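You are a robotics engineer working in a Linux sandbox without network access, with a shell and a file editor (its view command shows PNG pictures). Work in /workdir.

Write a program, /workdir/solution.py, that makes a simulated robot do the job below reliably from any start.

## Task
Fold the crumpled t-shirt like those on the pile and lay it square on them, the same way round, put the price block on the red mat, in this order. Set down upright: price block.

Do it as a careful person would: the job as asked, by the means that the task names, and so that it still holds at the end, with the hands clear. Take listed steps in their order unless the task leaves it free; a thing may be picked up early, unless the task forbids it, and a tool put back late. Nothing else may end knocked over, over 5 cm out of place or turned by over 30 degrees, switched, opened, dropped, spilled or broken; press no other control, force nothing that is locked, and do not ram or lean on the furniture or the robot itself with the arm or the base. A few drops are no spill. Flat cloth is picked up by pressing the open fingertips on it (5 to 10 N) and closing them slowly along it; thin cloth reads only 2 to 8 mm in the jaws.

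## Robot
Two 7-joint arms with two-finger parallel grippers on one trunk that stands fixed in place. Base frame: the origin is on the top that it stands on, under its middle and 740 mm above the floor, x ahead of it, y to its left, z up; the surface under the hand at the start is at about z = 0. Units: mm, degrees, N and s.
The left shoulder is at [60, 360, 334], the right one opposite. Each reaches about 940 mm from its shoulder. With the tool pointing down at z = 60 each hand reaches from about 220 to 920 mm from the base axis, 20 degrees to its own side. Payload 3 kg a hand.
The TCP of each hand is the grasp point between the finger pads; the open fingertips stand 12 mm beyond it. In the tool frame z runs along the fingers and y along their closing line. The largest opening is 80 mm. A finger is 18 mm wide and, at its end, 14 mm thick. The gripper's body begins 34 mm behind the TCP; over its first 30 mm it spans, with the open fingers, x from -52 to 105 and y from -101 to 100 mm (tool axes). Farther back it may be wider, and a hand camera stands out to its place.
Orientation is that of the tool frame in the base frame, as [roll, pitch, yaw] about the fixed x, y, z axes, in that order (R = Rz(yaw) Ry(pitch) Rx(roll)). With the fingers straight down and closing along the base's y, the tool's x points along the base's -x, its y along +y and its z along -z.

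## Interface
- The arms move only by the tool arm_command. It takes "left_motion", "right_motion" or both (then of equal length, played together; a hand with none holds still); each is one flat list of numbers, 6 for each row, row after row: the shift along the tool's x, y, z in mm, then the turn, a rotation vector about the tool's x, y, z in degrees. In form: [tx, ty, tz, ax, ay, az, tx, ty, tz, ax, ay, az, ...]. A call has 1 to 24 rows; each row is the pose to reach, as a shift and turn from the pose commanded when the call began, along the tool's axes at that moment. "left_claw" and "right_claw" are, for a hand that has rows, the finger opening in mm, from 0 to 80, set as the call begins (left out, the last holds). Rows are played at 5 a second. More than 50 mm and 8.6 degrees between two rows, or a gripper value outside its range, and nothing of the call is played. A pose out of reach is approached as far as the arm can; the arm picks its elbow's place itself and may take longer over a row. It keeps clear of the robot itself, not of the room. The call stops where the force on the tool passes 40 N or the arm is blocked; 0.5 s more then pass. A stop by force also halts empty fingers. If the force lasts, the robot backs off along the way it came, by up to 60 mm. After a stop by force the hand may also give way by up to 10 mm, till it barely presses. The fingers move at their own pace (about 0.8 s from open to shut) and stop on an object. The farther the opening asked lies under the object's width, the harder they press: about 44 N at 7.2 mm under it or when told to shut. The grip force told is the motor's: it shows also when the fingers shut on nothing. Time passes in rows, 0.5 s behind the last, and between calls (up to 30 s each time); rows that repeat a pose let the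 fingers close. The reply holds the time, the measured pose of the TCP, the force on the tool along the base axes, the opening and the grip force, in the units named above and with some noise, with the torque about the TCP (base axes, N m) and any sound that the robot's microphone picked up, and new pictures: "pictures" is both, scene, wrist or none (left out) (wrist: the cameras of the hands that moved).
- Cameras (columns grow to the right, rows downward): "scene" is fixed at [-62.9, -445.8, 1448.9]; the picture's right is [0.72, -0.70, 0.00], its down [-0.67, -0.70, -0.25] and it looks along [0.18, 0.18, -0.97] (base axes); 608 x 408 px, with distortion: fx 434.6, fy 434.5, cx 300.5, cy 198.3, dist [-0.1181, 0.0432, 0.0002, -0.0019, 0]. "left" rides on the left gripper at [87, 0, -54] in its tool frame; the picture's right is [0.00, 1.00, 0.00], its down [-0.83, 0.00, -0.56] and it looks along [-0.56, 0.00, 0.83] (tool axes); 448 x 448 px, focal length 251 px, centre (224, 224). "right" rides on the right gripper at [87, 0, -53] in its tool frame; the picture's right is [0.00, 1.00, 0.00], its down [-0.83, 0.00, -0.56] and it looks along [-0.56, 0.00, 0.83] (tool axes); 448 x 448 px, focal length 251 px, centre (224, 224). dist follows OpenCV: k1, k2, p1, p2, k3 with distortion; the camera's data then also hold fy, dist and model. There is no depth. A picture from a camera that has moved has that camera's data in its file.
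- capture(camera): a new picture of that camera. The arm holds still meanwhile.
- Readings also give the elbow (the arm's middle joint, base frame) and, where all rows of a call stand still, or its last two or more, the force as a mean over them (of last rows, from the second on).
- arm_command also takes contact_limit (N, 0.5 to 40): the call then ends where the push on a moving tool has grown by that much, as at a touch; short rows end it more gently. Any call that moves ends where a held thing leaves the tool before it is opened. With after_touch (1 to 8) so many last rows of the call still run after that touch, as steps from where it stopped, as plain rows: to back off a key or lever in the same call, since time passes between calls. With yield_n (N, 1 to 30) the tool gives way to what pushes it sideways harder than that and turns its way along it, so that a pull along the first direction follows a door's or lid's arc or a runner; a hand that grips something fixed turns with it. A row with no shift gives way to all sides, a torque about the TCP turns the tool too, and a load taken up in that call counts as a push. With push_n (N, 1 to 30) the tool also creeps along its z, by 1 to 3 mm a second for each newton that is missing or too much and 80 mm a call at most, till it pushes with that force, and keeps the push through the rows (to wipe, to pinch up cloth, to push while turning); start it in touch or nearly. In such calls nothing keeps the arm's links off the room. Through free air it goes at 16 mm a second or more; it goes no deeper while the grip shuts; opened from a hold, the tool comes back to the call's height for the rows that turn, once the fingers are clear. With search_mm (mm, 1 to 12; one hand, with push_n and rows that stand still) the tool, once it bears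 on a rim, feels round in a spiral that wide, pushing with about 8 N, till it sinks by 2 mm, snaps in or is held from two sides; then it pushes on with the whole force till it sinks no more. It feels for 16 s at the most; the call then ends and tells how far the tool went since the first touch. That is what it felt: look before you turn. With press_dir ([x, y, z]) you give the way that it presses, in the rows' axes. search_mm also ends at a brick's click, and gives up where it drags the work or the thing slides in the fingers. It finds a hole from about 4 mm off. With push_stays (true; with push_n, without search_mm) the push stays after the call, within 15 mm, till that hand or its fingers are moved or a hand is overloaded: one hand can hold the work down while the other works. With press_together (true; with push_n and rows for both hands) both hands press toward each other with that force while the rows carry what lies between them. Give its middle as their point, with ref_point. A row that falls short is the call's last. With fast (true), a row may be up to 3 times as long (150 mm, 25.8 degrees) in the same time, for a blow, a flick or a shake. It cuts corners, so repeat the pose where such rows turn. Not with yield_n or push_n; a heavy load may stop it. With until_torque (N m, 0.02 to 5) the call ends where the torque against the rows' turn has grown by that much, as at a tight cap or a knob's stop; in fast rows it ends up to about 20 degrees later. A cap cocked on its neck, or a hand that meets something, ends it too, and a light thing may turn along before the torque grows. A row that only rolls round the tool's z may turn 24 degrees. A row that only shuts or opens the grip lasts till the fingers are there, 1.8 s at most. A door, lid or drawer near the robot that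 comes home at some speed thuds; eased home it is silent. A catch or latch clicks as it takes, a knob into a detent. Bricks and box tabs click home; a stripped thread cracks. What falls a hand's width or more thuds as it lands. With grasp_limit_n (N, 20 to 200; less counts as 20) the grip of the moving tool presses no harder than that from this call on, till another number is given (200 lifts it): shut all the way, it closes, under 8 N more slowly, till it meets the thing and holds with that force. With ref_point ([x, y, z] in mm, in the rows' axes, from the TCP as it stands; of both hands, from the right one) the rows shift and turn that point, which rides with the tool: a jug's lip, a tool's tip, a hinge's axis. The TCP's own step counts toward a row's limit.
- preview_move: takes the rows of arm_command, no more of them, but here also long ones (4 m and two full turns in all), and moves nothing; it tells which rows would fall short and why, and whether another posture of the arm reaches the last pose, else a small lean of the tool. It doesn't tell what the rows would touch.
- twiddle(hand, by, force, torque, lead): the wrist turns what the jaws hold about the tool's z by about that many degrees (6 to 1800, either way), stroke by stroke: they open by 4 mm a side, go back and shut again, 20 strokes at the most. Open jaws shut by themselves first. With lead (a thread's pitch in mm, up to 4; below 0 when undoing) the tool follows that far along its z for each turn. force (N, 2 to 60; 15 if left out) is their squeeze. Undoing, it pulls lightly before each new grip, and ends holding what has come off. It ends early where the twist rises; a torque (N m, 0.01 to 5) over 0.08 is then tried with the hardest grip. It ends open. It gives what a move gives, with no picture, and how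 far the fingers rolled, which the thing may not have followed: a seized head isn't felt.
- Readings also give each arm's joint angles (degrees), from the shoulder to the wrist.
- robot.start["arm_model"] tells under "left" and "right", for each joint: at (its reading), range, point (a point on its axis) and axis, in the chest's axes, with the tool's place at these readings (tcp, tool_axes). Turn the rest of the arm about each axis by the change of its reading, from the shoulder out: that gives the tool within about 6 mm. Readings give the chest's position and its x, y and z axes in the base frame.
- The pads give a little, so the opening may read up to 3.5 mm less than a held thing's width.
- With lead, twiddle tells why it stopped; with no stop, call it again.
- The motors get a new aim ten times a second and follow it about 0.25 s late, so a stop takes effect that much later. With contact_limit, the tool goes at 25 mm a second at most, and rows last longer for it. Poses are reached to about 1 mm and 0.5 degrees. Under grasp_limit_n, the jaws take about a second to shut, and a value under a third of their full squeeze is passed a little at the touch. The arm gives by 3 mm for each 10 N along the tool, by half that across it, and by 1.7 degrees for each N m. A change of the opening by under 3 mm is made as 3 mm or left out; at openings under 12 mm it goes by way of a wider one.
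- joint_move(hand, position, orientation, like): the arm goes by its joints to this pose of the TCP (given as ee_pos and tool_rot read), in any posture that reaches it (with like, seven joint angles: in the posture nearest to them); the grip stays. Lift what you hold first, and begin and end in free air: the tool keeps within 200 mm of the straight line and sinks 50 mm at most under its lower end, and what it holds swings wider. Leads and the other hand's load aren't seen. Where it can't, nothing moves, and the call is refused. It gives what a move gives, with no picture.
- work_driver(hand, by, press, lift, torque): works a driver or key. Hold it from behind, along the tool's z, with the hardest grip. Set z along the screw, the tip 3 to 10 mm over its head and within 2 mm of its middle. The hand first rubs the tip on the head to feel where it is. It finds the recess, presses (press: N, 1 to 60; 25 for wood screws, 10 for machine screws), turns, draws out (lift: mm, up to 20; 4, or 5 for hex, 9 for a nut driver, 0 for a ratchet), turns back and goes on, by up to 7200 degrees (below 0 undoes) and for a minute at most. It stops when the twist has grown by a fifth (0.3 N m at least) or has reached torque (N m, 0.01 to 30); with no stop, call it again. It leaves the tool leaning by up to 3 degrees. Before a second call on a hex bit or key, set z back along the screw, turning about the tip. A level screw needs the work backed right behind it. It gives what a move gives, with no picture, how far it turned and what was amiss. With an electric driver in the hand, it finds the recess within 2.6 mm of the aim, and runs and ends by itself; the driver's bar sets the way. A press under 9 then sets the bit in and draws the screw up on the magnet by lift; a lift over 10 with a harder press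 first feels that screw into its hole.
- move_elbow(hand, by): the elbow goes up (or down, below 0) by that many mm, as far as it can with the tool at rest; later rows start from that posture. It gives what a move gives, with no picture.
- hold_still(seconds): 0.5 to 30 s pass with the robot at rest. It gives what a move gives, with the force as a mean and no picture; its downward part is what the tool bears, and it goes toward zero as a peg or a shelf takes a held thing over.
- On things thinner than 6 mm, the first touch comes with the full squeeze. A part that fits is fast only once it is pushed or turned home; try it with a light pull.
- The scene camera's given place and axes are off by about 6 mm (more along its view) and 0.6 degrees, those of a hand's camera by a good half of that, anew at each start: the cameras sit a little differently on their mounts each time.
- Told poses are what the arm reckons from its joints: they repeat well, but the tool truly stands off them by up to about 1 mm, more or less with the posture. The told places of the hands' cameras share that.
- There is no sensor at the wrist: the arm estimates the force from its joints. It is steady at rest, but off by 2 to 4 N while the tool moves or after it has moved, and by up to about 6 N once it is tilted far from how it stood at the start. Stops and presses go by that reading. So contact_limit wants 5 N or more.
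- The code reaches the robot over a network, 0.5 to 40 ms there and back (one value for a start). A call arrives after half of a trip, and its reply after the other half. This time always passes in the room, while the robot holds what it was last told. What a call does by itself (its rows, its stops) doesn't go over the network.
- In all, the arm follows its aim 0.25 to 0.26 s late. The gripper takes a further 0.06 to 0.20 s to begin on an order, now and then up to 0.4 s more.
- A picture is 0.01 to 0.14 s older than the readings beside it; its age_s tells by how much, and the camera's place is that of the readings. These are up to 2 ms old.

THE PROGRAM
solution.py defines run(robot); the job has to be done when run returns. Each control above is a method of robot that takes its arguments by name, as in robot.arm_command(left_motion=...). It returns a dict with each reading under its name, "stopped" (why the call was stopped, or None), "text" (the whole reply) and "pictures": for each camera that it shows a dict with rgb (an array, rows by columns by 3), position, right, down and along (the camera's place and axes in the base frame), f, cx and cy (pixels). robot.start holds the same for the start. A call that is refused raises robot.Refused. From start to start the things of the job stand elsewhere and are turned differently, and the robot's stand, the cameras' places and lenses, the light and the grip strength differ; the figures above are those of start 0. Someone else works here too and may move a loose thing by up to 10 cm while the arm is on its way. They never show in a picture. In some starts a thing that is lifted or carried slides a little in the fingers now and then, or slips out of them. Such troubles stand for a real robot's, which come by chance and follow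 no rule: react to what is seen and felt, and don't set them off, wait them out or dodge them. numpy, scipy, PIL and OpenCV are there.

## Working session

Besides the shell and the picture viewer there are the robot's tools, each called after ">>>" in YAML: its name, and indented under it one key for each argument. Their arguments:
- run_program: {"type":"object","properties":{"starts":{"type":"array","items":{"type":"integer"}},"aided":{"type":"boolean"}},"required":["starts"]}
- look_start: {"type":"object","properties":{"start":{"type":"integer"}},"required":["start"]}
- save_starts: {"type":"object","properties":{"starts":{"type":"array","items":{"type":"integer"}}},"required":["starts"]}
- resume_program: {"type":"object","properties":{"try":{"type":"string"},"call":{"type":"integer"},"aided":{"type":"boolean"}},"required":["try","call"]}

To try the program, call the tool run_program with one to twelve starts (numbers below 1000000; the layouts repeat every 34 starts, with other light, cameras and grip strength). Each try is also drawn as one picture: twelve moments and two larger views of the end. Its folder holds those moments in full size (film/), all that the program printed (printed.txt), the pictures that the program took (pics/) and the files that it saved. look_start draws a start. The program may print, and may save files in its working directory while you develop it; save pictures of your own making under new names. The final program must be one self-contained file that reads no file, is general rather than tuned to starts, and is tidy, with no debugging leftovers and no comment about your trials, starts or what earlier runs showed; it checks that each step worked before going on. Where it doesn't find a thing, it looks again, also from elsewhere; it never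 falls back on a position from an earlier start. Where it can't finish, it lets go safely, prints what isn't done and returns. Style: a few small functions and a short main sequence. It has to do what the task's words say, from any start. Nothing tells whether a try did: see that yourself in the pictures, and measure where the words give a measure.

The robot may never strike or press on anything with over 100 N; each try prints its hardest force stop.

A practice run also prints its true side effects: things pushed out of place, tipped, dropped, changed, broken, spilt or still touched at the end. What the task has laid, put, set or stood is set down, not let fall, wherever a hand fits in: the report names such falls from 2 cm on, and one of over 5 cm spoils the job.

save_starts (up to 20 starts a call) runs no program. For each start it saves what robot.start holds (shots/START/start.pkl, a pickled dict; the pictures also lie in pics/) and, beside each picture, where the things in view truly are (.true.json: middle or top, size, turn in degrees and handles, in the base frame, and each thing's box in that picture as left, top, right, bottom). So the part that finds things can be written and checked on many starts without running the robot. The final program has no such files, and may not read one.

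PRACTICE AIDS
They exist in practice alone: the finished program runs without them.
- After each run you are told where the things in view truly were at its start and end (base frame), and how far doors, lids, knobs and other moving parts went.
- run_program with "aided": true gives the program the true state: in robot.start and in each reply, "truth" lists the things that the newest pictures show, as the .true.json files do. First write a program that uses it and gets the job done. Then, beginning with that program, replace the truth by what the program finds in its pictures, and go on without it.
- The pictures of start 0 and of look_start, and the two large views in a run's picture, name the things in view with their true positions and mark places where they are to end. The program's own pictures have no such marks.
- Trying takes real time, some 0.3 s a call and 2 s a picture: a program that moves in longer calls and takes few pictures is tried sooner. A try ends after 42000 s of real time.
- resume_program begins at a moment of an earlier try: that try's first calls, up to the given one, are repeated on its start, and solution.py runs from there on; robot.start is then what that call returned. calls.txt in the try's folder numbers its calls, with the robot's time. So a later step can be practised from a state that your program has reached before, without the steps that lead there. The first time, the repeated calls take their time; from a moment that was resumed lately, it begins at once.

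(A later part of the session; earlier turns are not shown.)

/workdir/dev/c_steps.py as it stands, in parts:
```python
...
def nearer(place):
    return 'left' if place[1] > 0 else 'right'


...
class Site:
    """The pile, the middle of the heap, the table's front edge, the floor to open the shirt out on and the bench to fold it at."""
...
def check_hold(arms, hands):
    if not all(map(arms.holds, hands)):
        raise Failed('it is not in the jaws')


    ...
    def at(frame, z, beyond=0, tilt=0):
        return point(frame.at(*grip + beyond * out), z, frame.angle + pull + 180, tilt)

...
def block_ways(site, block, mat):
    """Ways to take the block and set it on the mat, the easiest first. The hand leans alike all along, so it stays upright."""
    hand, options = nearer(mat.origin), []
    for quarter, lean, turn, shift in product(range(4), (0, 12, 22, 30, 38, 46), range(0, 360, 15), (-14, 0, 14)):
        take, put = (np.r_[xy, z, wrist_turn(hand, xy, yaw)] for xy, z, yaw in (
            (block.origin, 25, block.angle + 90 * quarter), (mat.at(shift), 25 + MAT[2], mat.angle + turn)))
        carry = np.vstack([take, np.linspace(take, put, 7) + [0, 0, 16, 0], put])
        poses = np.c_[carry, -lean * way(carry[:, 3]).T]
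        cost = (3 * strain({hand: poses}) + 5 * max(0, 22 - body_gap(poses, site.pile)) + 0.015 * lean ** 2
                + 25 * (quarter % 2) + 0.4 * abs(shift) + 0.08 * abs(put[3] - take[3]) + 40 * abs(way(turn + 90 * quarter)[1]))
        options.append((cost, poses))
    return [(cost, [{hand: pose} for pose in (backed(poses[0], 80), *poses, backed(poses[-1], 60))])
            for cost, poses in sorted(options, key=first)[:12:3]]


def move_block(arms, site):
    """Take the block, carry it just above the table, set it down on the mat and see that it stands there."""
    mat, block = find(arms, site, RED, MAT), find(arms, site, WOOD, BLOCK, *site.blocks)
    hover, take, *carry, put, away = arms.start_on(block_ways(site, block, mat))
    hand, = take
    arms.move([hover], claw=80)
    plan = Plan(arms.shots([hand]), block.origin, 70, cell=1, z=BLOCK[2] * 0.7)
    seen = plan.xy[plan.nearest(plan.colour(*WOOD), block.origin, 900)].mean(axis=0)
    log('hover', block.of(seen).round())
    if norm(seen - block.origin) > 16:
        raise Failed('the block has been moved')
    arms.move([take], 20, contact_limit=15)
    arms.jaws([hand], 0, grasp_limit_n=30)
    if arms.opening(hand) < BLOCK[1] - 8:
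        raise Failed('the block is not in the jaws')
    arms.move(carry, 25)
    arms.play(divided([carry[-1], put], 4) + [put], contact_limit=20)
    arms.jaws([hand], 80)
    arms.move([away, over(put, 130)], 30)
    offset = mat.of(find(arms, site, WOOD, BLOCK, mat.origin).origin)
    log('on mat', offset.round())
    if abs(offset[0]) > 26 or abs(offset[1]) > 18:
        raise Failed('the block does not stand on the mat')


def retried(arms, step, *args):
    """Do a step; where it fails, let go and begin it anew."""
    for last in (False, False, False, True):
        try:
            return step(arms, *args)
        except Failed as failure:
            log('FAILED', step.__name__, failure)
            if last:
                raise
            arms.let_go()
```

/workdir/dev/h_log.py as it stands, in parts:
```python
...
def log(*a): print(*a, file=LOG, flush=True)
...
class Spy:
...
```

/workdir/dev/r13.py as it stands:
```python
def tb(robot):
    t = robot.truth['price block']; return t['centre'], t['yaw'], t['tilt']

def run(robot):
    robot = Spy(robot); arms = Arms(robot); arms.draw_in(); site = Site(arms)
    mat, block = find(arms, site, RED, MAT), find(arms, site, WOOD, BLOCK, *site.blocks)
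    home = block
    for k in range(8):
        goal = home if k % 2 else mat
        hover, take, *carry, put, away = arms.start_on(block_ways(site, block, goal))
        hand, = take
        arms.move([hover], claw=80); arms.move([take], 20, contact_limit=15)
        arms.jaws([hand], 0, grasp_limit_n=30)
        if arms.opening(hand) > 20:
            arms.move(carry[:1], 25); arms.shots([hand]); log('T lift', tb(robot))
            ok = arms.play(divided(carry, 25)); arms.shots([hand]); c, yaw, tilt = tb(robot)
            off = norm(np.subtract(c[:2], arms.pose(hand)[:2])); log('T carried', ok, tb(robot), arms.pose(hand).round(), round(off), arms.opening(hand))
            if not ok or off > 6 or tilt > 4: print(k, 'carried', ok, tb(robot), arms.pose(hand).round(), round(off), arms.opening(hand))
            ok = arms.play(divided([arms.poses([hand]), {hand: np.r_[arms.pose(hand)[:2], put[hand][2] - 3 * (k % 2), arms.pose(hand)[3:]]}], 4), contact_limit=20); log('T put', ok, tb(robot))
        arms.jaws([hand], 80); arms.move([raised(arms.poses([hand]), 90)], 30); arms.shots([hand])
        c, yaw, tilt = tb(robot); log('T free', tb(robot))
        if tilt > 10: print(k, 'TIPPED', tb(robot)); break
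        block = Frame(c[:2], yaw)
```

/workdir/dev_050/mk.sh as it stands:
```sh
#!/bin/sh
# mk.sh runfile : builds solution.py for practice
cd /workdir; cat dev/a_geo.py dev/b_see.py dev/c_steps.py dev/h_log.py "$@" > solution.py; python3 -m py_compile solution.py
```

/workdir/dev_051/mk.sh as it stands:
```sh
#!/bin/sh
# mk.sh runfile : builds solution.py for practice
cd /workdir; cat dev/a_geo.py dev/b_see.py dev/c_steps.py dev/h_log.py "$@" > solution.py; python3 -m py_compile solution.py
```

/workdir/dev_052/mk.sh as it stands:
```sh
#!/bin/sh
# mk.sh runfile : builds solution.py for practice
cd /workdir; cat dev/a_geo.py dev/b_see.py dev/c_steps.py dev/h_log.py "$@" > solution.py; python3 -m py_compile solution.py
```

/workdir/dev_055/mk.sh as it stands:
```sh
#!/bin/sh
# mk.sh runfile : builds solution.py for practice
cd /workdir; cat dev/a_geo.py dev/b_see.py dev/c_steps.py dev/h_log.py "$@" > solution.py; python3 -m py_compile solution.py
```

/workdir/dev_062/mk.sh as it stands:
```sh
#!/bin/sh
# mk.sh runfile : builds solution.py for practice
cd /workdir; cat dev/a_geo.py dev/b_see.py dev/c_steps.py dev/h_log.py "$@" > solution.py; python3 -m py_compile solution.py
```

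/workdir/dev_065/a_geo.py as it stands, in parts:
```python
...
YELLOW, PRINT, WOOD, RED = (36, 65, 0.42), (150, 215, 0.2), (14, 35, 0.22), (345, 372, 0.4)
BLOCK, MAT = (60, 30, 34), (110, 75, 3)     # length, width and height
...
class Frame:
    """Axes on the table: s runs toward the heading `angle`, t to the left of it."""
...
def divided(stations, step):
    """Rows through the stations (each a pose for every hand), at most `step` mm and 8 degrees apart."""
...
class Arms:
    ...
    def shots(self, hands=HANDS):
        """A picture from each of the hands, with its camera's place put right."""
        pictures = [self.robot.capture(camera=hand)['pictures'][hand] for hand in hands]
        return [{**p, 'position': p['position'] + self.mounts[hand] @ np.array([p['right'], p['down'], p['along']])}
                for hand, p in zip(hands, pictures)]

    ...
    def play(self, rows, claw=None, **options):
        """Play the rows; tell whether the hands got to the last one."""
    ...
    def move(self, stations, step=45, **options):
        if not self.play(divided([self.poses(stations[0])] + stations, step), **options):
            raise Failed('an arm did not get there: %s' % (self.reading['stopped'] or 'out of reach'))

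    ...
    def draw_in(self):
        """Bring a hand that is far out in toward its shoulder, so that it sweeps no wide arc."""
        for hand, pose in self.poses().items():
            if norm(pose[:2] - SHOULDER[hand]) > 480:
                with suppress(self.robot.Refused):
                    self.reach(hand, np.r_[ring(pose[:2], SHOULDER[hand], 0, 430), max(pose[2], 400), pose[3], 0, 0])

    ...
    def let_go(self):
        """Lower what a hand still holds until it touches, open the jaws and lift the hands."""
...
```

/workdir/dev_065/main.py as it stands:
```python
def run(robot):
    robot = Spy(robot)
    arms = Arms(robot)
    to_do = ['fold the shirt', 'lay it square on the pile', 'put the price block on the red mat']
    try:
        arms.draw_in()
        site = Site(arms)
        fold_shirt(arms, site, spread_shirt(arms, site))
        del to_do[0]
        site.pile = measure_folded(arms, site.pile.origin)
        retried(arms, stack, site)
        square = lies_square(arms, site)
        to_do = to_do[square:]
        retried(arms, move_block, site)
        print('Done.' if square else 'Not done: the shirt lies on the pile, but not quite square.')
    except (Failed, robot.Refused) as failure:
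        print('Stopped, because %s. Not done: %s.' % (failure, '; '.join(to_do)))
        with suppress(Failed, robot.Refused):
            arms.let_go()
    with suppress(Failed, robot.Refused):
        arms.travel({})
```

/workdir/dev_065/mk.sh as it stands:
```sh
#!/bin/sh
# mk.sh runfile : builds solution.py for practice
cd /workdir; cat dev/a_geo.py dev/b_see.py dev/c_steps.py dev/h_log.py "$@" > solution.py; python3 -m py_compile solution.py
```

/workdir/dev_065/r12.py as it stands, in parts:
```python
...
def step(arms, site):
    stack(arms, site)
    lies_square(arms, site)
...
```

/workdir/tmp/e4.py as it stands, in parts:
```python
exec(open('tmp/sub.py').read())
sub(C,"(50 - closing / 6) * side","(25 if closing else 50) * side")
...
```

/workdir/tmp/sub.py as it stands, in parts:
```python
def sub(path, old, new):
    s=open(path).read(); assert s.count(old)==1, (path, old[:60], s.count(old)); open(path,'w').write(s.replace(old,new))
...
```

>>> run_program:
  starts: [144,157,225,299,303,304]
  aided: true

```text
start 144: the program ran to its end; ended at 170 s after 130 calls; force stops 0; side effects: none; picture: runs/067_start144/film.png
truly, at the start (base frame, mm): yellow t-shirt middle [238.0, -102.0, 28.0], its own corners (two of the hem, then the upper outer ends) [[173.0, -90.0, 2.0], [210.0, -174.0, 2.0], [243.0, -198.0, 1.0], [186.0, -24.0, 1.0]], the middle of its top edge [339.0, -113.0, 2.0], 20% lying open; price block middle [-21.0, -793.0, 17.0], turned -71.0 degrees; red mat top [25.0, -575.0, 3.0], turned -90.0 degrees; folded yellow t-shirt middle [279.0, -558.0, 31.0], turned -70.0 degrees; folded yellow t-shirt middle [287.0, -549.0, 10.0], turned -72.0 degrees
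truly, at the end (base frame, mm): yellow t-shirt middle [238.0, -102.0, 28.0], its own corners (two of the hem, then the upper outer ends) [[173.0, -90.0, 2.0], [210.0, -174.0, 2.0], [243.0, -198.0, 1.0], [186.0, -24.0, 1.0]], the middle of its top edge [339.0, -113.0, 2.0], 20% lying open; price block middle [-23.0, -793.0, 17.0], turned -72.0 degrees; red mat top [25.0, -575.0, 3.0], turned -90.0 degrees; folded yellow t-shirt middle [279.0, -558.0, 31.0], turned -70.0 degrees; folded yellow t-shirt middle [287.0, -549.0, 10.0], turned -72.0 degrees

start 157: the program ran to its end; ended at 175 s after 130 calls; force stops 0; side effects: none; picture: runs/067_start157/film.png
truly, at the start (base frame, mm): yellow t-shirt middle [286.0, -9.0, 28.0], its own corners (two of the hem, then the upper outer ends) [[351.0, -22.0, 2.0], [314.0, 63.0, 2.0], [282.0, 87.0, 1.0], [337.0, -87.0, 1.0]], the middle of its top edge [185.0, 2.0, 2.0], 20% lying open; price block middle [392.0, 667.0, 17.0], turned -30.0 degrees; red mat top [425.0, 525.0, 3.0], turned 90.0 degrees; folded yellow t-shirt middle [185.0, 596.0, 31.0], turned 96.0 degrees; folded yellow t-shirt middle [173.0, 588.0, 10.0], turned 93.0 degrees
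truly, at the end (base frame, mm): yellow t-shirt middle [286.0, -9.0, 28.0], its own corners (two of the hem, then the upper outer ends) [[351.0, -22.0, 2.0], [314.0, 63.0, 2.0], [282.0, 87.0, 1.0], [337.0, -87.0, 1.0]], the middle of its top edge [185.0, 2.0, 2.0], 20% lying open; price block middle [392.0, 667.0, 17.0], turned 148.0 degrees; red mat top [425.0, 525.0, 3.0], turned 90.0 degrees; folded yellow t-shirt middle [185.0, 596.0, 31.0], turned 96.0 degrees; folded yellow t-shirt middle [173.0, 588.0, 10.0], turned 93.0 degrees
0 carried True ([424.0, 523.0, 20.0], -90.0, 0) [424. 510.  44. -90.   0.  22.] 13 29.2
5 carried True ([400.0, 660.0, 21.0], 150.0, 1) [390. 665.  42. -31. -19.  11.] 11 29.2

start 225: the program ran to its end; ended at 179 s after 130 calls; force stops 0; side effects: none; picture: runs/067_start225/film.png
truly, at the start (base frame, mm): yellow t-shirt middle [286.0, -9.0, 28.0], its own corners (two of the hem, then the upper outer ends) [[351.0, -22.0, 2.0], [314.0, 63.0, 2.0], [282.0, 87.0, 1.0], [337.0, -87.0, 1.0]], the middle of its top edge [185.0, 2.0, 2.0], 20% lying open; price block middle [392.0, 667.0, 17.0], turned -30.0 degrees; red mat top [425.0, 525.0, 3.0], turned 90.0 degrees; folded yellow t-shirt middle [185.0, 596.0, 31.0], turned 96.0 degrees; folded yellow t-shirt middle [173.0, 588.0, 10.0], turned 93.0 degrees
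truly, at the end (base frame, mm): yellow t-shirt middle [286.0, -9.0, 28.0], its own corners (two of the hem, then the upper outer ends) [[351.0, -22.0, 2.0], [314.0, 63.0, 2.0], [282.0, 87.0, 1.0], [337.0, -87.0, 1.0]], the middle of its top edge [185.0, 2.0, 2.0], 20% lying open; price block middle [392.0, 665.0, 17.0], turned -29.0 degrees; red mat top [425.0, 525.0, 3.0], turned 90.0 degrees; folded yellow t-shirt middle [185.0, 596.0, 31.0], turned 96.0 degrees; folded yellow t-shirt middle [173.0, 588.0, 10.0], turned 93.0 degrees

start 299: the program ran to its end; ended at 166 s after 125 calls; force stops 1, the hardest at 49 N; side effects: none; picture: runs/067_start299/film.png
truly, at the start (base frame, mm): yellow t-shirt middle [168.0, 60.0, 28.0], its own corners (two of the hem, then the upper outer ends) [[224.0, 27.0, 2.0], [218.0, 119.0, 2.0], [195.0, 152.0, 1.0], [190.0, -31.0, 1.0]], the middle of its top edge [76.0, 104.0, 2.0], 21% lying open; price block middle [345.0, 818.0, 17.0], turned -127.0 degrees; red mat top [325.0, 575.0, 3.0], turned 90.0 degrees; folded yellow t-shirt middle [127.0, 640.0, 31.0], turned 101.0 degrees; folded yellow t-shirt middle [116.0, 628.0, 10.0], turned 99.0 degrees
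truly, at the end (base frame, mm): yellow t-shirt middle [168.0, 60.0, 28.0], its own corners (two of the hem, then the upper outer ends) [[224.0, 27.0, 2.0], [218.0, 119.0, 2.0], [195.0, 152.0, 1.0], [190.0, -31.0, 1.0]], the middle of its top edge [76.0, 104.0, 2.0], 21% lying open; price block middle [345.0, 816.0, 17.0], turned -127.0 degrees; red mat top [325.0, 575.0, 3.0], turned 90.0 degrees; folded yellow t-shirt middle [127.0, 640.0, 31.0], turned 101.0 degrees; folded yellow t-shirt middle [116.0, 628.0, 10.0], turned 99.0 degrees
0 carried False ([324.0, 650.0, 32.0], -105.0, 32) [337. 658.  64.  -8. -10.   5.] 16 20.8
5 carried True ([344.0, 816.0, 22.0], -126.0, 6) [345. 817.  44. -37. -17.  13.] 1 59.6

start 303: the program crashed; ended at 80 s after 56 calls; force stops 0; side effects: shirt price is still touched; picture: runs/067_start303/film.png
truly, at the start (base frame, mm): yellow t-shirt middle [182.0, 112.0, 28.0], its own corners (two of the hem, then the upper outer ends) [[242.0, 85.0, 2.0], [226.0, 176.0, 2.0], [199.0, 207.0, 1.0], [215.0, 24.0, 1.0]], the middle of its top edge [86.0, 145.0, 2.0], 20% lying open; price block middle [352.0, 732.0, 17.0], turned -16.0 degrees; red mat top [375.0, 575.0, 3.0], turned 90.0 degrees
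truly, at the end (base frame, mm): yellow t-shirt middle [182.0, 112.0, 28.0], its own corners (two of the hem, then the upper outer ends) [[242.0, 85.0, 2.0], [226.0, 176.0, 2.0], [199.0, 207.0, 1.0], [215.0, 24.0, 1.0]], the middle of its top edge [86.0, 145.0, 2.0], 20% lying open; price block middle [311.0, 682.0, 17.0], turned -16.0 degrees; red mat top [375.0, 575.0, 3.0], turned 90.0 degrees
Traceback (most recent call last):
  File "solution.py", line 1285, in run
    arms.move([hover], claw=80); arms.move([take], 20, contact_limit=15)
                                 ~~~~~~~~~^^^^^^^^^^^^^^^^^^^^^^^^^^^^^^
  File "solution.py", line 311, in move
    raise Failed('an arm did not get there: %s' % (self.reading['stopped'] or 'out of reach'))
<run_path>.Failed: an arm did not get there: stopped in row 5 (left hand): the force on the tool changed by as much as was asked; the commanded pose now lies on the row's line, as far along as the tool got

start 304: the program ran to its end; ended at 168 s after 130 calls; force stops 0; side effects: none; picture: runs/067_start304/film.png
truly, at the start (base frame, mm): yellow t-shirt middle [263.0, 155.0, 28.0], its own corners (two of the hem, then the upper outer ends) [[328.0, 156.0, 2.0], [276.0, 231.0, 2.0], [239.0, 248.0, 1.0], [328.0, 89.0, 1.0]], the middle of its top edge [161.0, 146.0, 2.0], 20% lying open; price block middle [401.0, 729.0, 17.0], turned 59.0 degrees; red mat top [375.0, 575.0, 3.0], turned 90.0 degrees; folded yellow t-shirt middle [186.0, 603.0, 31.0], turned 112.0 degrees; folded yellow t-shirt middle [179.0, 595.0, 10.0], turned 110.0 degrees
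truly, at the end (base frame, mm): yellow t-shirt middle [263.0, 155.0, 28.0], its own corners (two of the hem, then the upper outer ends) [[328.0, 156.0, 2.0], [276.0, 231.0, 2.0], [239.0, 248.0, 1.0], [328.0, 89.0, 1.0]], the middle of its top edge [161.0, 146.0, 2.0], 20% lying open; price block middle [402.0, 728.0, 17.0], turned 59.0 degrees; red mat top [375.0, 575.0, 3.0], turned 90.0 degrees; folded yellow t-shirt middle [186.0, 603.0, 31.0], turned 112.0 degrees; folded yellow t-shirt middle [179.0, 595.0, 10.0], turned 110.0 degrees
```

```bash
cd /workdir; grep -h -B3 -A8 'T carried False' runs/067_start299/log.txt | cut -c1-260; python3 - <<'E'
exec(open('tmp/sub.py').read())
sub(C,"(block.origin, 25, block.angle + 90 * quarter), (mat.at(shift), 25 + MAT[2], mat.angle + turn)","(block.origin, 19, block.angle + 90 * quarter), (mat.at(shift), 19 + MAT[2], mat.angle + turn)")
sub(C,"+ [0, 0, 16, 0], put]","+ [0, 0, 32, 0], put]")
sub('dev/r13.py',"range(8)","range(14)")
sub('dev/r13.py',"""        hand, = take
""","""        hand, = take
        c, yaw, tilt = tb(robot)
        if norm(c[:2] - block.origin) > 8: block = Frame(c[:2], yaw); continue
        log('T take', take[hand].round(), block.angle)
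""")
sub('dev/r13.py',"arms.move([hover], claw=80); arms.move([take], 20, contact_limit=15)","""arms.move([hover], claw=80); c, yaw, tilt = tb(robot)
        if norm(c[:2] - block.origin) > 8: block = Frame(c[:2], yaw); continue
        arms.move([take], 20, contact_limit=15)""")
E
sh dev/mk.sh dev/r13.py
```

```text
trueblock (324.0, 650.0, -15.0)
34 arm 12  t=54.1 real=40 STOP row 11 (left hand): force passed its limit at 49 N (the readings are f l(337 658 64) F11 o20.8 j13,-19,150,-18 r(330 -640 480) F-2 o80.0 j-37,0,135,-11
35 shot left [([[224, 27, 2], [218, 119, 2], [195, 152, 1], [190, -31, 1]], [76.0, 104.0, 2.0], 0.21, 73.0)]
T carried False ([324.0, 650.0, 32.0], -105.0, 32) [337. 658.  64.  -8. -10.   5.] 16 20.8
trueblock (328.0, 672.0, -13.0)
36 arm 10 contact_limit t=55.5 real=42 STOP row 4 (left hand): force changed by as much as was asked; the commande l(340 662 64) F-2 o0.0 j14,-18,150,-17 r(330 -640 480) F-2 o80.0 j-37,0,135,-11
T put False ([328.0, 672.0, 17.0], -103.0, 0)
37 arm 1  t=56.8 real=43  l(340 663 64) F-1 o79.6 j14,-18,150,-17 r(330 -640 480) F-2 o80.0 j-37,0,135,-11
38 arm 3  t=58.0 real=43  l(339 663 155) F0 o79.6 j-2,-19,150,-19 r(330 -640 480) F-1 o80.0 j-37,0,135,-11
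39 shot left [([[224, 27, 2], [218, 119, 2], [195, 152, 1], [190, -31, 1]], [76.0, 104.0, 2.0], 0.21, 73.0)]
T free ([328.0, 672.0, 17.0], -103.0, 0)
40 joi 0 l t=60.3 real=46  l(357 665 199) F-1 o79.6 j-1,-16,140,-21 r(330 -640 480) F-1 o80.0 j-37,0,135,-11
```

>>> run_program:
  starts: [144,157,225,299,303,304,277,281]
  aided: true

```text
start 144: the program crashed; ended at 86 s after 58 calls; force stops 0; side effects: none; picture: runs/068_start144/film.png
truly, at the start (base frame, mm): yellow t-shirt middle [238.0, -102.0, 28.0], its own corners (two of the hem, then the upper outer ends) [[173.0, -90.0, 2.0], [210.0, -174.0, 2.0], [243.0, -198.0, 1.0], [186.0, -24.0, 1.0]], the middle of its top edge [339.0, -113.0, 2.0], 20% lying open; price block middle [-21.0, -793.0, 17.0], turned -71.0 degrees; red mat top [25.0, -575.0, 3.0], turned -90.0 degrees; folded yellow t-shirt middle [279.0, -558.0, 31.0], turned -70.0 degrees; folded yellow t-shirt middle [287.0, -549.0, 10.0], turned -72.0 degrees
truly, at the end (base frame, mm): yellow t-shirt middle [238.0, -102.0, 28.0], its own corners (two of the hem, then the upper outer ends) [[173.0, -90.0, 2.0], [210.0, -174.0, 2.0], [243.0, -198.0, 1.0], [186.0, -24.0, 1.0]], the middle of its top edge [339.0, -113.0, 2.0], 20% lying open; price block middle [-20.0, -793.0, 17.0], turned -72.0 degrees; folded yellow t-shirt middle [279.0, -558.0, 31.0], turned -70.0 degrees; folded yellow t-shirt middle [287.0, -549.0, 10.0], turned -72.0 degrees
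Traceback (most recent call last):
  File "solution.py", line 1293, in run
    arms.move(carry[:1], 25); arms.shots([hand]); log('T lift', tb(robot))
    ~~~~~~~~~^^^^^^^^^^^^^^^
  File "solution.py", line 311, in move
    raise Failed('an arm did not get there: %s' % (self.reading['stopped'] or 'out of reach'))
<run_path>.Failed: an arm did not get there: stopped in row 2 (right hand): the held thing left the tool; the commanded pose is now the measured one

start 157: the program ran to its end; ended at 269 s after 208 calls; force stops 0; side effects: none; picture: runs/068_start157/film.png
truly, at the start (base frame, mm): yellow t-shirt middle [286.0, -9.0, 28.0], its own corners (two of the hem, then the upper outer ends) [[351.0, -22.0, 2.0], [314.0, 63.0, 2.0], [282.0, 87.0, 1.0], [337.0, -87.0, 1.0]], the middle of its top edge [185.0, 2.0, 2.0], 20% lying open; price block middle [392.0, 667.0, 17.0], turned -30.0 degrees; red mat top [425.0, 525.0, 3.0], turned 90.0 degrees; folded yellow t-shirt middle [185.0, 596.0, 31.0], turned 96.0 degrees; folded yellow t-shirt middle [173.0, 588.0, 10.0], turned 93.0 degrees
truly, at the end (base frame, mm): yellow t-shirt middle [286.0, -9.0, 28.0], its own corners (two of the hem, then the upper outer ends) [[351.0, -22.0, 2.0], [314.0, 63.0, 2.0], [282.0, 87.0, 1.0], [337.0, -87.0, 1.0]], the middle of its top edge [185.0, 2.0, 2.0], 20% lying open; price block middle [386.0, 659.0, 17.0], turned -23.0 degrees; folded yellow t-shirt middle [185.0, 596.0, 31.0], turned 96.0 degrees; folded yellow t-shirt middle [173.0, 588.0, 10.0], turned 93.0 degrees
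0 carried False ([411.0, 599.0, 19.0], 23.0, 3) [411. 582.  52.  41. -23. -19.] 17 0.0
3 carried False ([419.0, 544.0, 20.0], 71.0, 0) [417. 564.  51.  54.  -7. -10.] 20 0.0
10 carried False ([413.0, 609.0, 19.0], -57.0, 3) [416. 566.  53. -68.  -8.  21.] 43 0.0
12 carried False ([387.0, 660.0, 17.0], -29.0, 0) [397. 644.  52. -10. -30.   6.] 19 0.0
13 carried False ([387.0, 661.0, 17.0], -23.0, 0) [387. 660.  51. -29. -26.  14.] 2 0.0

start 225: the program crashed; ended at 190 s after 141 calls; force stops 2, the hardest at 40 N; side effects: none; picture: runs/068_start225/film.png
truly, at the start (base frame, mm): yellow t-shirt middle [286.0, -9.0, 28.0], its own corners (two of the hem, then the upper outer ends) [[351.0, -22.0, 2.0], [314.0, 63.0, 2.0], [282.0, 87.0, 1.0], [337.0, -87.0, 1.0]], the middle of its top edge [185.0, 2.0, 2.0], 20% lying open; price block middle [392.0, 667.0, 17.0], turned -30.0 degrees; red mat top [425.0, 525.0, 3.0], turned 90.0 degrees; folded yellow t-shirt middle [185.0, 596.0, 31.0], turned 96.0 degrees; folded yellow t-shirt middle [173.0, 588.0, 10.0], turned 93.0 degrees
truly, at the end (base frame, mm): yellow t-shirt middle [286.0, -9.0, 28.0], its own corners (two of the hem, then the upper outer ends) [[351.0, -22.0, 2.0], [314.0, 63.0, 2.0], [282.0, 87.0, 1.0], [337.0, -87.0, 1.0]], the middle of its top edge [185.0, 2.0, 2.0], 20% lying open; price block middle [425.0, 685.0, 17.0], turned -40.0 degrees; red mat top [425.0, 525.0, 3.0], turned 90.0 degrees; folded yellow t-shirt middle [185.0, 596.0, 31.0], turned 96.0 degrees; folded yellow t-shirt middle [173.0, 588.0, 10.0], turned 93.0 degrees
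4 carried False ([401.0, 613.0, 17.0], -48.0, 0) [410. 578.  52. -63. -13.  27.] 36 0.0
8 carried False ([426.0, 702.0, 17.0], -36.0, 0) [428. 699.  51. -32. -19.  11.] 4 12.0
9 carried False ([423.0, 682.0, 17.0], -41.0, 0) [410. 672.  54. -32. -10.   7.] 16 8.8
Traceback (most recent call last):
  File "solution.py", line 1293, in run
    arms.move(carry[:1], 25); arms.shots([hand]); log('T lift', tb(robot))
    ~~~~~~~~~^^^^^^^^^^^^^^^
  File "solution.py", line 311, in move
    raise Failed('an arm did not get there: %s' % (self.reading['stopped'] or 'out of reach'))
<run_path>.Failed: an arm did not get there: stopped in row 2 (left hand): the held thing left the tool; the commanded pose is now the measured one

start 299: the program crashed; ended at 51 s after 32 calls; force stops 0; side effects: none; picture: runs/068_start299/film.png
truly, at the start (base frame, mm): yellow t-shirt middle [168.0, 60.0, 28.0], its own corners (two of the hem, then the upper outer ends) [[224.0, 27.0, 2.0], [218.0, 119.0, 2.0], [195.0, 152.0, 1.0], [190.0, -31.0, 1.0]], the middle of its top edge [76.0, 104.0, 2.0], 21% lying open; price block middle [345.0, 818.0, 17.0], turned -127.0 degrees; red mat top [325.0, 575.0, 3.0], turned 90.0 degrees; folded yellow t-shirt middle [127.0, 640.0, 31.0], turned 101.0 degrees; folded yellow t-shirt middle [116.0, 628.0, 10.0], turned 99.0 degrees
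truly, at the end (base frame, mm): yellow t-shirt middle [168.0, 60.0, 28.0], its own corners (two of the hem, then the upper outer ends) [[224.0, 27.0, 2.0], [218.0, 119.0, 2.0], [195.0, 152.0, 1.0], [190.0, -31.0, 1.0]], the middle of its top edge [76.0, 104.0, 2.0], 21% lying open; price block middle [342.0, 818.0, 17.0], turned -127.0 degrees; red mat top [325.0, 575.0, 3.0], turned 90.0 degrees; folded yellow t-shirt middle [127.0, 640.0, 31.0], turned 101.0 degrees; folded yellow t-shirt middle [116.0, 628.0, 10.0], turned 99.0 degrees
Traceback (most recent call last):
  File "solution.py", line 1293, in run
    arms.move(carry[:1], 25); arms.shots([hand]); log('T lift', tb(robot))
    ~~~~~~~~~^^^^^^^^^^^^^^^
  File "solution.py", line 311, in move
    raise Failed('an arm did not get there: %s' % (self.reading['stopped'] or 'out of reach'))
<run_path>.Failed: an arm did not get there: stopped in row 2 (left hand): the held thing left the tool; the commanded pose is now the measured one

start 303: the program crashed; ended at 84 s after 58 calls; force stops 0; side effects: none; picture: runs/068_start303/film.png
truly, at the start (base frame, mm): yellow t-shirt middle [182.0, 112.0, 28.0], its own corners (two of the hem, then the upper outer ends) [[242.0, 85.0, 2.0], [226.0, 176.0, 2.0], [199.0, 207.0, 1.0], [215.0, 24.0, 1.0]], the middle of its top edge [86.0, 145.0, 2.0], 20% lying open; price block middle [352.0, 732.0, 17.0], turned -16.0 degrees; red mat top [375.0, 575.0, 3.0], turned 90.0 degrees
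truly, at the end (base frame, mm): yellow t-shirt middle [182.0, 112.0, 28.0], its own corners (two of the hem, then the upper outer ends) [[242.0, 85.0, 2.0], [226.0, 176.0, 2.0], [199.0, 207.0, 1.0], [215.0, 24.0, 1.0]], the middle of its top edge [86.0, 145.0, 2.0], 20% lying open; price block middle [355.0, 730.0, 17.0], turned -12.0 degrees; red mat top [375.0, 575.0, 3.0], turned 90.0 degrees
Traceback (most recent call last):
  File "solution.py", line 1293, in run
    arms.move(carry[:1], 25); arms.shots([hand]); log('T lift', tb(robot))
    ~~~~~~~~~^^^^^^^^^^^^^^^
  File "solution.py", line 311, in move
    raise Failed('an arm did not get there: %s' % (self.reading['stopped'] or 'out of reach'))
<run_path>.Failed: an arm did not get there: stopped in row 2 (left hand): the held thing left the tool; the commanded pose is now the measured one

start 304: the program ran to its end; ended at 245 s after 187 calls; force stops 0; side effects: none; picture: runs/068_start304/film.png
truly, at the start (base frame, mm): yellow t-shirt middle [263.0, 155.0, 28.0], its own corners (two of the hem, then the upper outer ends) [[328.0, 156.0, 2.0], [276.0, 231.0, 2.0], [239.0, 248.0, 1.0], [328.0, 89.0, 1.0]], the middle of its top edge [161.0, 146.0, 2.0], 20% lying open; price block middle [401.0, 729.0, 17.0], turned 59.0 degrees; red mat top [375.0, 575.0, 3.0], turned 90.0 degrees; folded yellow t-shirt middle [186.0, 603.0, 31.0], turned 112.0 degrees; folded yellow t-shirt middle [179.0, 595.0, 10.0], turned 110.0 degrees
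truly, at the end (base frame, mm): yellow t-shirt middle [263.0, 155.0, 28.0], its own corners (two of the hem, then the upper outer ends) [[328.0, 156.0, 2.0], [276.0, 231.0, 2.0], [239.0, 248.0, 1.0], [328.0, 89.0, 1.0]], the middle of its top edge [161.0, 146.0, 2.0], 20% lying open; price block middle [401.0, 729.0, 17.0], turned 59.0 degrees; red mat top [375.0, 575.0, 3.0], turned 90.0 degrees; folded yellow t-shirt middle [186.0, 603.0, 31.0], turned 112.0 degrees; folded yellow t-shirt middle [179.0, 595.0, 10.0], turned 110.0 degrees
4 carried False ([388.0, 647.0, 19.0], 73.0, 4) [381. 611.  53.  -7. -21.   3.] 37 0.0
6 carried False ([400.0, 712.0, 17.0], 60.0, 0) [392. 678.  52. -21. -21.   8.] 35 20.5

start 277: the program ran to its end; ended at 274 s after 208 calls; force stops 0; side effects: none; picture: runs/068_start277/film.png
truly, at the start (base frame, mm): yellow t-shirt middle [196.0, 23.0, 28.0], its own corners (two of the hem, then the upper outer ends) [[261.0, 25.0, 2.0], [208.0, 99.0, 2.0], [171.0, 116.0, 1.0], [262.0, -42.0, 1.0]], the middle of its top edge [94.0, 13.0, 2.0], 20% lying open; price block middle [390.0, 743.0, 17.0], turned -70.0 degrees; red mat top [375.0, 575.0, 3.0], turned 90.0 degrees; folded yellow t-shirt middle [158.0, 601.0, 31.0], turned 113.0 degrees; folded yellow t-shirt middle [150.0, 594.0, 10.0], turned 110.0 degrees
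truly, at the end (base frame, mm): yellow t-shirt middle [196.0, 23.0, 28.0], its own corners (two of the hem, then the upper outer ends) [[261.0, 25.0, 2.0], [208.0, 99.0, 2.0], [171.0, 116.0, 1.0], [262.0, -42.0, 1.0]], the middle of its top edge [94.0, 13.0, 2.0], 20% lying open; price block middle [391.0, 744.0, 17.0], turned -73.0 degrees; red mat top [375.0, 575.0, 3.0], turned 90.0 degrees; folded yellow t-shirt middle [158.0, 601.0, 31.0], turned 113.0 degrees; folded yellow t-shirt middle [150.0, 594.0, 10.0], turned 110.0 degrees

start 281: the program ran to its end; ended at 306 s after 208 calls; force stops 0; side effects: none; picture: runs/068_start281/film.png
truly, at the start (base frame, mm): yellow t-shirt middle [288.0, -385.0, 28.0], its own corners (two of the hem, then the upper outer ends) [[343.0, -421.0, 2.0], [342.0, -329.0, 2.0], [321.0, -294.0, 1.0], [306.0, -477.0, 1.0]], the middle of its top edge [199.0, -336.0, 2.0], 21% lying open; price block middle [453.0, 296.0, 17.0], turned 5.0 degrees; red mat top [425.0, 125.0, 3.0], turned 90.0 degrees
truly, at the end (base frame, mm): yellow t-shirt middle [288.0, -385.0, 28.0], its own corners (two of the hem, then the upper outer ends) [[343.0, -421.0, 2.0], [342.0, -329.0, 2.0], [321.0, -294.0, 1.0], [306.0, -477.0, 1.0]], the middle of its top edge [199.0, -336.0, 2.0], 21% lying open; price block middle [452.0, 295.0, 17.0], turned -174.0 degrees; red mat top [425.0, 125.0, 3.0], turned 90.0 degrees; folded yellow t-shirt middle [229.0, 92.0, 31.0], turned 68.0 degrees; folded yellow t-shirt middle [220.0, 88.0, 10.0], turned 65.0 degrees
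```

```bash
cd /workdir; grep -h -B3 -A3 'STOP.*limit' runs/068_start225/log.txt | grep -v shot | cut -c1-220; python3 - <<'E'
exec(open('tmp/sub.py').read())
sub(C,"(block.origin, 19, block.angle + 90 * quarter), (mat.at(shift), 19 + MAT[2], mat.angle + turn)","(block.origin, 21, block.angle + 90 * quarter), (mat.at(shift), 21 + MAT[2], mat.angle + turn)")
sub(C,"+ [0, 0, 32, 0], put]","+ [0, 0, 34, 0], put]")
sub(C,'''"""Take the block, carry it just above the table, set it down on the mat and see that it stands there."""''','''"""Take the block, carry it clear of the mat's edge, set it down on the mat and see that it stands there."""''')
sub(C,"""    arms.play(divided([carry[-1], put], 4) + [put], contact_limit=20)
""","""    arms.play(divided([carry[-1], put], 4) + [put], contact_limit=20)
    check_hold(arms, [hand])
""")
sub(C,"""    for last in (False, False, False, True):
        try:
            return step(arms, *args)
        except Failed as failure:
            log('FAILED', step.__name__, failure)
            if last:
                raise
""","""    for left in reversed(range(tries)):
        try:
            return step(arms, *args)
        except Failed as failure:
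            log('FAILED', step.__name__, failure)
            if not left:
                raise
""")
sub(C,"def retried(arms, step, *args):","def retried(arms, step, *args, tries=4):")
sub(M,"retried(arms, move_block, site)","retried(arms, move_block, site, tries=8)")
E
cat > dev/r13.py <<'E'


def tb(robot):
    t = robot.truth['price block']; return t['centre'], t['yaw'], t['tilt']

def run(robot):
    global find
    robot = Spy(robot); arms = Arms(robot); arms.draw_in(); site = Site(arms)
    mat, home = find(arms, site, RED, MAT), find(arms, site, WOOD, BLOCK, *site.blocks)
    goal = [mat]
    def find(arms, site, colour, size, place=None):
        if size == MAT: return goal[0]
        arms.shots([nearer(mat.origin)]); c, yaw, tilt = tb(robot); log('T', tb(robot))
        if tilt > 10: raise SystemExit(print('TIPPED', tb(robot)))
        return Frame(c[:2], yaw)
    n = 0
    for k in range(22):
        try:
            move_block(arms, site); goal[0] = home if goal[0] is mat else mat
        except Failed as f:
            n += 1; log('FAILED', f); arms.let_go()
    find(arms, site, WOOD, BLOCK); print('failures', n)
E
sh dev/mk.sh dev/r13.py
```

```text
86 arm 12  t=126.5 real=110 STOP row 7 (left hand): the held thing left the tool; the commanded pose is l(410 578 52) F1 o0.0 j18,-23,146,-55 r(330 -640 480) F-2 o79.9 j-37,0,135,-11
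T carried False ([401.0, 613.0, 17.0], -48.0, 0) [410. 578.  52. -63. -13.  27.] 36 0.0
88 arm 8 contact_limit t=127.9 real=111 STOP row 5 (left hand): force passed its limit at 40 N (the readings are fr l(411 577 46) F3 o0.0 j19,-23,146,-55 r(330 -640 480) F-2 o79.9 j-37,0,135,-11
T put False ([401.0, 613.0, 17.0], -48.0, 0)
89 arm 1  t=129.2 real=112  l(411 577 46) F2 o79.8 j19,-23,146,-55 r(330 -640 480) F-2 o79.9 j-37,0,135,-11
90 arm 4  t=130.5 real=113  l(410 577 136) F1 o79.8 j2,-22,150,-49 r(330 -640 480) F-1 o79.9 j-37,0,134,-11
--
132 arm 9 contact_limit t=177.5 real=153 STOP row 5 (left hand): force changed by as much as was asked; the commande l(411 672 48) F2 o0.0 j22,-14,139,-14 r(330 -640 480) F-2 o79.9 j-37,0,135,-11
T put False ([423.0, 682.0, 17.0], -41.0, 0)
trueblock (425.0, 685.0, 49.0)
133 arm 1  t=178.3 real=153 STOP row 1 (left hand): force passed its limit at 40 N (the readings are fr l(410 672 48) F1 o7.6 j22,-14,139,-15 r(330 -640 480) F-2 o79.9 j-37,0,135,-11
134 arm 3  t=179.9 real=154  l(410 672 138) F0 o1.3 j8,-15,140,-16 r(330 -640 480) F-2 o79.9 j-37,0,135,-11
T free ([425.0, 685.0, 17.0], -41.0, 0)
```

>>> run_program:
  starts: [144,157,225,299,303,304]
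  aided: true

```text
start 144: the program ran to its end; ended at 398 s after 284 calls; force stops 0; side effects: none; picture: runs/069_start144/film.png
truly, at the start (base frame, mm): yellow t-shirt middle [238.0, -102.0, 28.0], its own corners (two of the hem, then the upper outer ends) [[173.0, -90.0, 2.0], [210.0, -174.0, 2.0], [243.0, -198.0, 1.0], [186.0, -24.0, 1.0]], the middle of its top edge [339.0, -113.0, 2.0], 20% lying open; price block middle [-21.0, -793.0, 17.0], turned -71.0 degrees; red mat top [25.0, -575.0, 3.0], turned -90.0 degrees; folded yellow t-shirt middle [279.0, -558.0, 31.0], turned -70.0 degrees; folded yellow t-shirt middle [287.0, -549.0, 10.0], turned -72.0 degrees
truly, at the end (base frame, mm): yellow t-shirt middle [238.0, -102.0, 28.0], its own corners (two of the hem, then the upper outer ends) [[173.0, -90.0, 2.0], [210.0, -174.0, 2.0], [243.0, -198.0, 1.0], [186.0, -24.0, 1.0]], the middle of its top edge [339.0, -113.0, 2.0], 20% lying open; price block middle [25.0, -575.0, 20.0], turned -90.0 degrees; red mat top [25.0, -575.0, 3.0], turned -90.0 degrees; folded yellow t-shirt middle [279.0, -558.0, 31.0], turned -70.0 degrees; folded yellow t-shirt middle [287.0, -549.0, 10.0], turned -72.0 degrees
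failures 5

start 157: the program ran to its end; ended at 427 s after 290 calls; force stops 0; side effects: none; picture: runs/069_start157/film.png
truly, at the start (base frame, mm): yellow t-shirt middle [286.0, -9.0, 28.0], its own corners (two of the hem, then the upper outer ends) [[351.0, -22.0, 2.0], [314.0, 63.0, 2.0], [282.0, 87.0, 1.0], [337.0, -87.0, 1.0]], the middle of its top edge [185.0, 2.0, 2.0], 20% lying open; price block middle [392.0, 667.0, 17.0], turned -30.0 degrees; red mat top [425.0, 525.0, 3.0], turned 90.0 degrees; folded yellow t-shirt middle [185.0, 596.0, 31.0], turned 96.0 degrees; folded yellow t-shirt middle [173.0, 588.0, 10.0], turned 93.0 degrees
truly, at the end (base frame, mm): yellow t-shirt middle [286.0, -9.0, 28.0], its own corners (two of the hem, then the upper outer ends) [[351.0, -22.0, 2.0], [314.0, 63.0, 2.0], [282.0, 87.0, 1.0], [337.0, -87.0, 1.0]], the middle of its top edge [185.0, 2.0, 2.0], 20% lying open; price block middle [424.0, 510.0, 20.0], turned 90.0 degrees; red mat top [425.0, 525.0, 3.0], turned 90.0 degrees; folded yellow t-shirt middle [185.0, 596.0, 31.0], turned 96.0 degrees; folded yellow t-shirt middle [173.0, 588.0, 10.0], turned 93.0 degrees
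failures 1

start 225: the program ran to its end; ended at 442 s after 291 calls; force stops 0; side effects: none; picture: runs/069_start225/film.png
truly, at the start (base frame, mm): yellow t-shirt middle [286.0, -9.0, 28.0], its own corners (two of the hem, then the upper outer ends) [[351.0, -22.0, 2.0], [314.0, 63.0, 2.0], [282.0, 87.0, 1.0], [337.0, -87.0, 1.0]], the middle of its top edge [185.0, 2.0, 2.0], 20% lying open; price block middle [392.0, 667.0, 17.0], turned -30.0 degrees; red mat top [425.0, 525.0, 3.0], turned 90.0 degrees; folded yellow t-shirt middle [185.0, 596.0, 31.0], turned 96.0 degrees; folded yellow t-shirt middle [173.0, 588.0, 10.0], turned 93.0 degrees
truly, at the end (base frame, mm): yellow t-shirt middle [286.0, -9.0, 28.0], its own corners (two of the hem, then the upper outer ends) [[351.0, -22.0, 2.0], [314.0, 63.0, 2.0], [282.0, 87.0, 1.0], [337.0, -87.0, 1.0]], the middle of its top edge [185.0, 2.0, 2.0], 20% lying open; price block middle [394.0, 660.0, 17.0], turned -44.0 degrees; red mat top [425.0, 525.0, 3.0], turned 90.0 degrees; folded yellow t-shirt middle [185.0, 596.0, 31.0], turned 96.0 degrees; folded yellow t-shirt middle [173.0, 588.0, 10.0], turned 93.0 degrees
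failures 2

start 299: the program ran to its end; ended at 422 s after 296 calls; force stops 0; side effects: none; picture: runs/069_start299/film.png
truly, at the start (base frame, mm): yellow t-shirt middle [168.0, 60.0, 28.0], its own corners (two of the hem, then the upper outer ends) [[224.0, 27.0, 2.0], [218.0, 119.0, 2.0], [195.0, 152.0, 1.0], [190.0, -31.0, 1.0]], the middle of its top edge [76.0, 104.0, 2.0], 21% lying open; price block middle [345.0, 818.0, 17.0], turned -127.0 degrees; red mat top [325.0, 575.0, 3.0], turned 90.0 degrees; folded yellow t-shirt middle [127.0, 640.0, 31.0], turned 101.0 degrees; folded yellow t-shirt middle [116.0, 628.0, 10.0], turned 99.0 degrees
truly, at the end (base frame, mm): yellow t-shirt middle [168.0, 60.0, 28.0], its own corners (two of the hem, then the upper outer ends) [[224.0, 27.0, 2.0], [218.0, 119.0, 2.0], [195.0, 152.0, 1.0], [190.0, -31.0, 1.0]], the middle of its top edge [76.0, 104.0, 2.0], 21% lying open; price block middle [326.0, 573.0, 20.0], turned -90.0 degrees; red mat top [325.0, 575.0, 3.0], turned 90.0 degrees; folded yellow t-shirt middle [127.0, 640.0, 31.0], turned 101.0 degrees; folded yellow t-shirt middle [116.0, 628.0, 10.0], turned 99.0 degrees
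failures 5

start 303: the program ran to its end; ended at 411 s after 285 calls; force stops 0; side effects: none; picture: runs/069_start303/film.png
truly, at the start (base frame, mm): yellow t-shirt middle [182.0, 112.0, 28.0], its own corners (two of the hem, then the upper outer ends) [[242.0, 85.0, 2.0], [226.0, 176.0, 2.0], [199.0, 207.0, 1.0], [215.0, 24.0, 1.0]], the middle of its top edge [86.0, 145.0, 2.0], 20% lying open; price block middle [352.0, 732.0, 17.0], turned -16.0 degrees; red mat top [375.0, 575.0, 3.0], turned 90.0 degrees
truly, at the end (base frame, mm): yellow t-shirt middle [182.0, 112.0, 28.0], its own corners (two of the hem, then the upper outer ends) [[242.0, 85.0, 2.0], [226.0, 176.0, 2.0], [199.0, 207.0, 1.0], [215.0, 24.0, 1.0]], the middle of its top edge [86.0, 145.0, 2.0], 20% lying open; price block middle [377.0, 571.0, 20.0], turned -90.0 degrees; red mat top [375.0, 575.0, 3.0], turned 90.0 degrees; folded yellow t-shirt middle [68.0, 590.0, 31.0], turned 103.0 degrees; folded yellow t-shirt middle [58.0, 578.0, 10.0], turned 100.0 degrees
failures 5

start 304: the program ran to its end; ended at 404 s after 290 calls; force stops 0; side effects: none; picture: runs/069_start304/film.png
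truly, at the start (base frame, mm): yellow t-shirt middle [263.0, 155.0, 28.0], its own corners (two of the hem, then the upper outer ends) [[328.0, 156.0, 2.0], [276.0, 231.0, 2.0], [239.0, 248.0, 1.0], [328.0, 89.0, 1.0]], the middle of its top edge [161.0, 146.0, 2.0], 20% lying open; price block middle [401.0, 729.0, 17.0], turned 59.0 degrees; red mat top [375.0, 575.0, 3.0], turned 90.0 degrees; folded yellow t-shirt middle [186.0, 603.0, 31.0], turned 112.0 degrees; folded yellow t-shirt middle [179.0, 595.0, 10.0], turned 110.0 degrees
truly, at the end (base frame, mm): yellow t-shirt middle [263.0, 155.0, 28.0], its own corners (two of the hem, then the upper outer ends) [[328.0, 156.0, 2.0], [276.0, 231.0, 2.0], [239.0, 248.0, 1.0], [328.0, 89.0, 1.0]], the middle of its top edge [161.0, 146.0, 2.0], 20% lying open; price block middle [375.0, 728.0, 17.0], turned 119.0 degrees; folded yellow t-shirt middle [186.0, 603.0, 31.0], turned 112.0 degrees; folded yellow t-shirt middle [179.0, 595.0, 10.0], turned 110.0 degrees
failures 5
```

```bash
cd /workdir; grep -h '^FAILED' runs/069*/log.txt | cut -c1-90 | sed 's/row [0-9]*/row/' | sort | uniq -c; cat > tmp/pm.py <<'E'
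import glob,re,sys,numpy as np
for d in [d for r in sys.argv[1:] for d in sorted(glob.glob(f'runs/{r}*'))]:
    L=open(d+'/log.txt').read().split('\n'); p0=None; out=[]; dr=None
    for i,l in enumerate(L):
        if l.startswith('draw'): dr=l.split()[1]; op=None
        if l.startswith('leans') and dr: 
            op=min(float(x) for x in re.findall(r' o([\d.]+)',L[i-1])); out.append('| tow %s o%.1f %s'%(dr,op,l[6:])); dr=None
        if l.startswith('truepile'):
            p=np.array(eval(l[8:]))
            if p0 is not None: out.append('MOVED %s'%(p-p0).astype(int))
            p0=p
    print(d[5:],int(d.split('start')[1])%34,*out)
E
python3 tmp/pm.py 062 063 064 066 | grep -E 'MOVED|tow (-?[0-9]{2}|-?1[012][0-9]) '
```

```text
      5 FAILED an arm did not get there: stopped in row (left hand): the held thing left the to
     12 FAILED an arm did not get there: stopped in row (left hand): the held thing left the too
      2 FAILED an arm did not get there: stopped in row (right hand): the held thing left the t
      1 FAILED an arm did not get there: stopped in row (right hand): the held thing left the to
      1 FAILED it is not in the jaws
      1 FAILED the block has been moved
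      1 FAILED the block is not in the jaws
062_start172 2 | tow -152 o7.0 [25, 25, 25, 25, 25, 25, 24, 24, 24, 23, 23, 23, 23, 23] MOVED [-2  5 10] | tow 132 o4.8 [-40, -40, -40, -41, -41, -41, -42, -42, -42, -42]
062_start175 5 | tow -77 o9.0 [26, 26, 27, 27, 27, 26, 26, 26, 26, 26] MOVED [-25  29   6]
062_start194 24 | tow -152 o9.0 [26, 26, 26, 26, 26, 26, 25, 25, 25, 25, 25, 24, 24, 24] | tow 152 o5.8 [-26, -26, -27, -27, -27, -28, -28, -28, -28, -28] MOVED [ 6 -3  0]
062_start198 28 | tow -152 o6.4 [24, 24, 24, 24, 24, 24, 23, 23, 23, 23, 23, 22, 22, 22] MOVED [-7  9 14] | tow 151 o4.8 [-30, -30, -30, -31, -31, -31, -31, -31, -32, -32]
062_start202 32 | tow -92 o7.3 [31, 31, 31, 31, 31, 31, 31, 31, 31] MOVED [-6 12  2]
062_start203 33 | tow -88 o6.2 [29, 29, 30, 30, 30, 29, 29, 29, 29, 29] MOVED [-7 13  5]
063_start209 5 | tow -78 o2.6 [28, 28, 28, 28, 28, 28, 27, 27, 27, 27] MOVED [-9 13  1]
063_start214 10 | tow -97 o6.7 [2, 2, 2, 2, 2, 2, 2, 2, 2, 2] MOVED [ 3 14  0]
063_start216 12 | tow -102 o6.1 [1, 1, 1, 1, 1, 1, 1, 1, 1, 1] MOVED [1 8 1] MOVED [-13  -7   4]
063_start225 21 | tow -68 o7.6 [27, 27, 27, 27, 27, 27, 27, 27, 27, 27] MOVED [-12  22   4]
063_start227 23 | tow -77 o7.2 [5, 5, 5, 5, 5, 5, 5, 5, 5, 5] MOVED [0 4 2]
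063_start235 31 | tow -152 o7.4 [25, 26, 26, 26, 26, 26, 25, 25, 25, 25, 24, 24, 24, 24, 24] | tow 116 o6.4 [-36, -36, -36, -37, -37, -37, -38, -38, -38, -38]
063_start236 32 | tow -93 o7.3 [33, 33, 32, 32, 32, 32, 32, 31, 31, 31] MOVED [-5 10  2]
063_start237 33 | tow -87 o6.5 [29, 29, 29, 29, 29, 29, 29, 28, 28] MOVED [-6 11  6]
064_start240 2 | tow -152 o5.9 [26] MOVED [  -7   17 -329] MOVED [-5  8 11] | tow 137 o4.4 [-43] MOVED [ 15 -28  -5]
064_start241 3 | tow -111 o7.4 [-12]
064_start243 5 | tow -87 o6.2 [33]
064_start245 7 | tow -152 o6.7 [24] MOVED [ -16   20 -338] | tow 152 o7.8 [-32]
064_start250 12 | tow -102 o8.2 [1] MOVED [1 7 1] MOVED [-14  -8   4]
064_start261 23 | tow -88 o7.2 [0] MOVED [ 3 16  3]
064_start265 27 | tow -152 o6.0 [21] | tow 153 o6.6 [-13] MOVED [ 32 -16  -5]
064_start270 32 | tow -93 o8.4 [32]
064_start271 33 | tow -88 o7.4 [29]
066_start274 2 | tow -152 o7.6 [23] MOVED [-2  3  4] | tow 132 o5.6 [-43]
066_start277 5 | tow -88 o8.8 [34] MOVED [-6 12  1]
066_start279 7 | tow -152 o7.4 [24] | tow 153 o6.5 [-31] MOVED [ 8 -8  0]
066_start281 9 MOVED [ 6  9 -2] | tow -87 o7.1 [16] MOVED [1 3 0]
066_start284 12 | tow -102 o8.6 [1] MOVED [-10  -3   2]
066_start289 17 | tow -152 o8.3 [25] | tow 153 o6.3 [-26] MOVED [ 3 -5  0]
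066_start293 21 | tow -152 o8.4 [26] | tow 132 o7.0 [-22] MOVED [ 4 -7 -3]
066_start296 24 | tow -152 o5.6 [25] | tow 152 o5.6 [-27] MOVED [11 -6  0]
066_start303 31 | tow -152 o8.9 [22] | tow 116 o7.3 [-37] MOVED [ 18 -33  -3]
066_start304 32 | tow -92 o10.3 [31] MOVED [-5 10  4]
066_start305 33 | tow -87 o6.4 [29] MOVED [-11  20   6]
```

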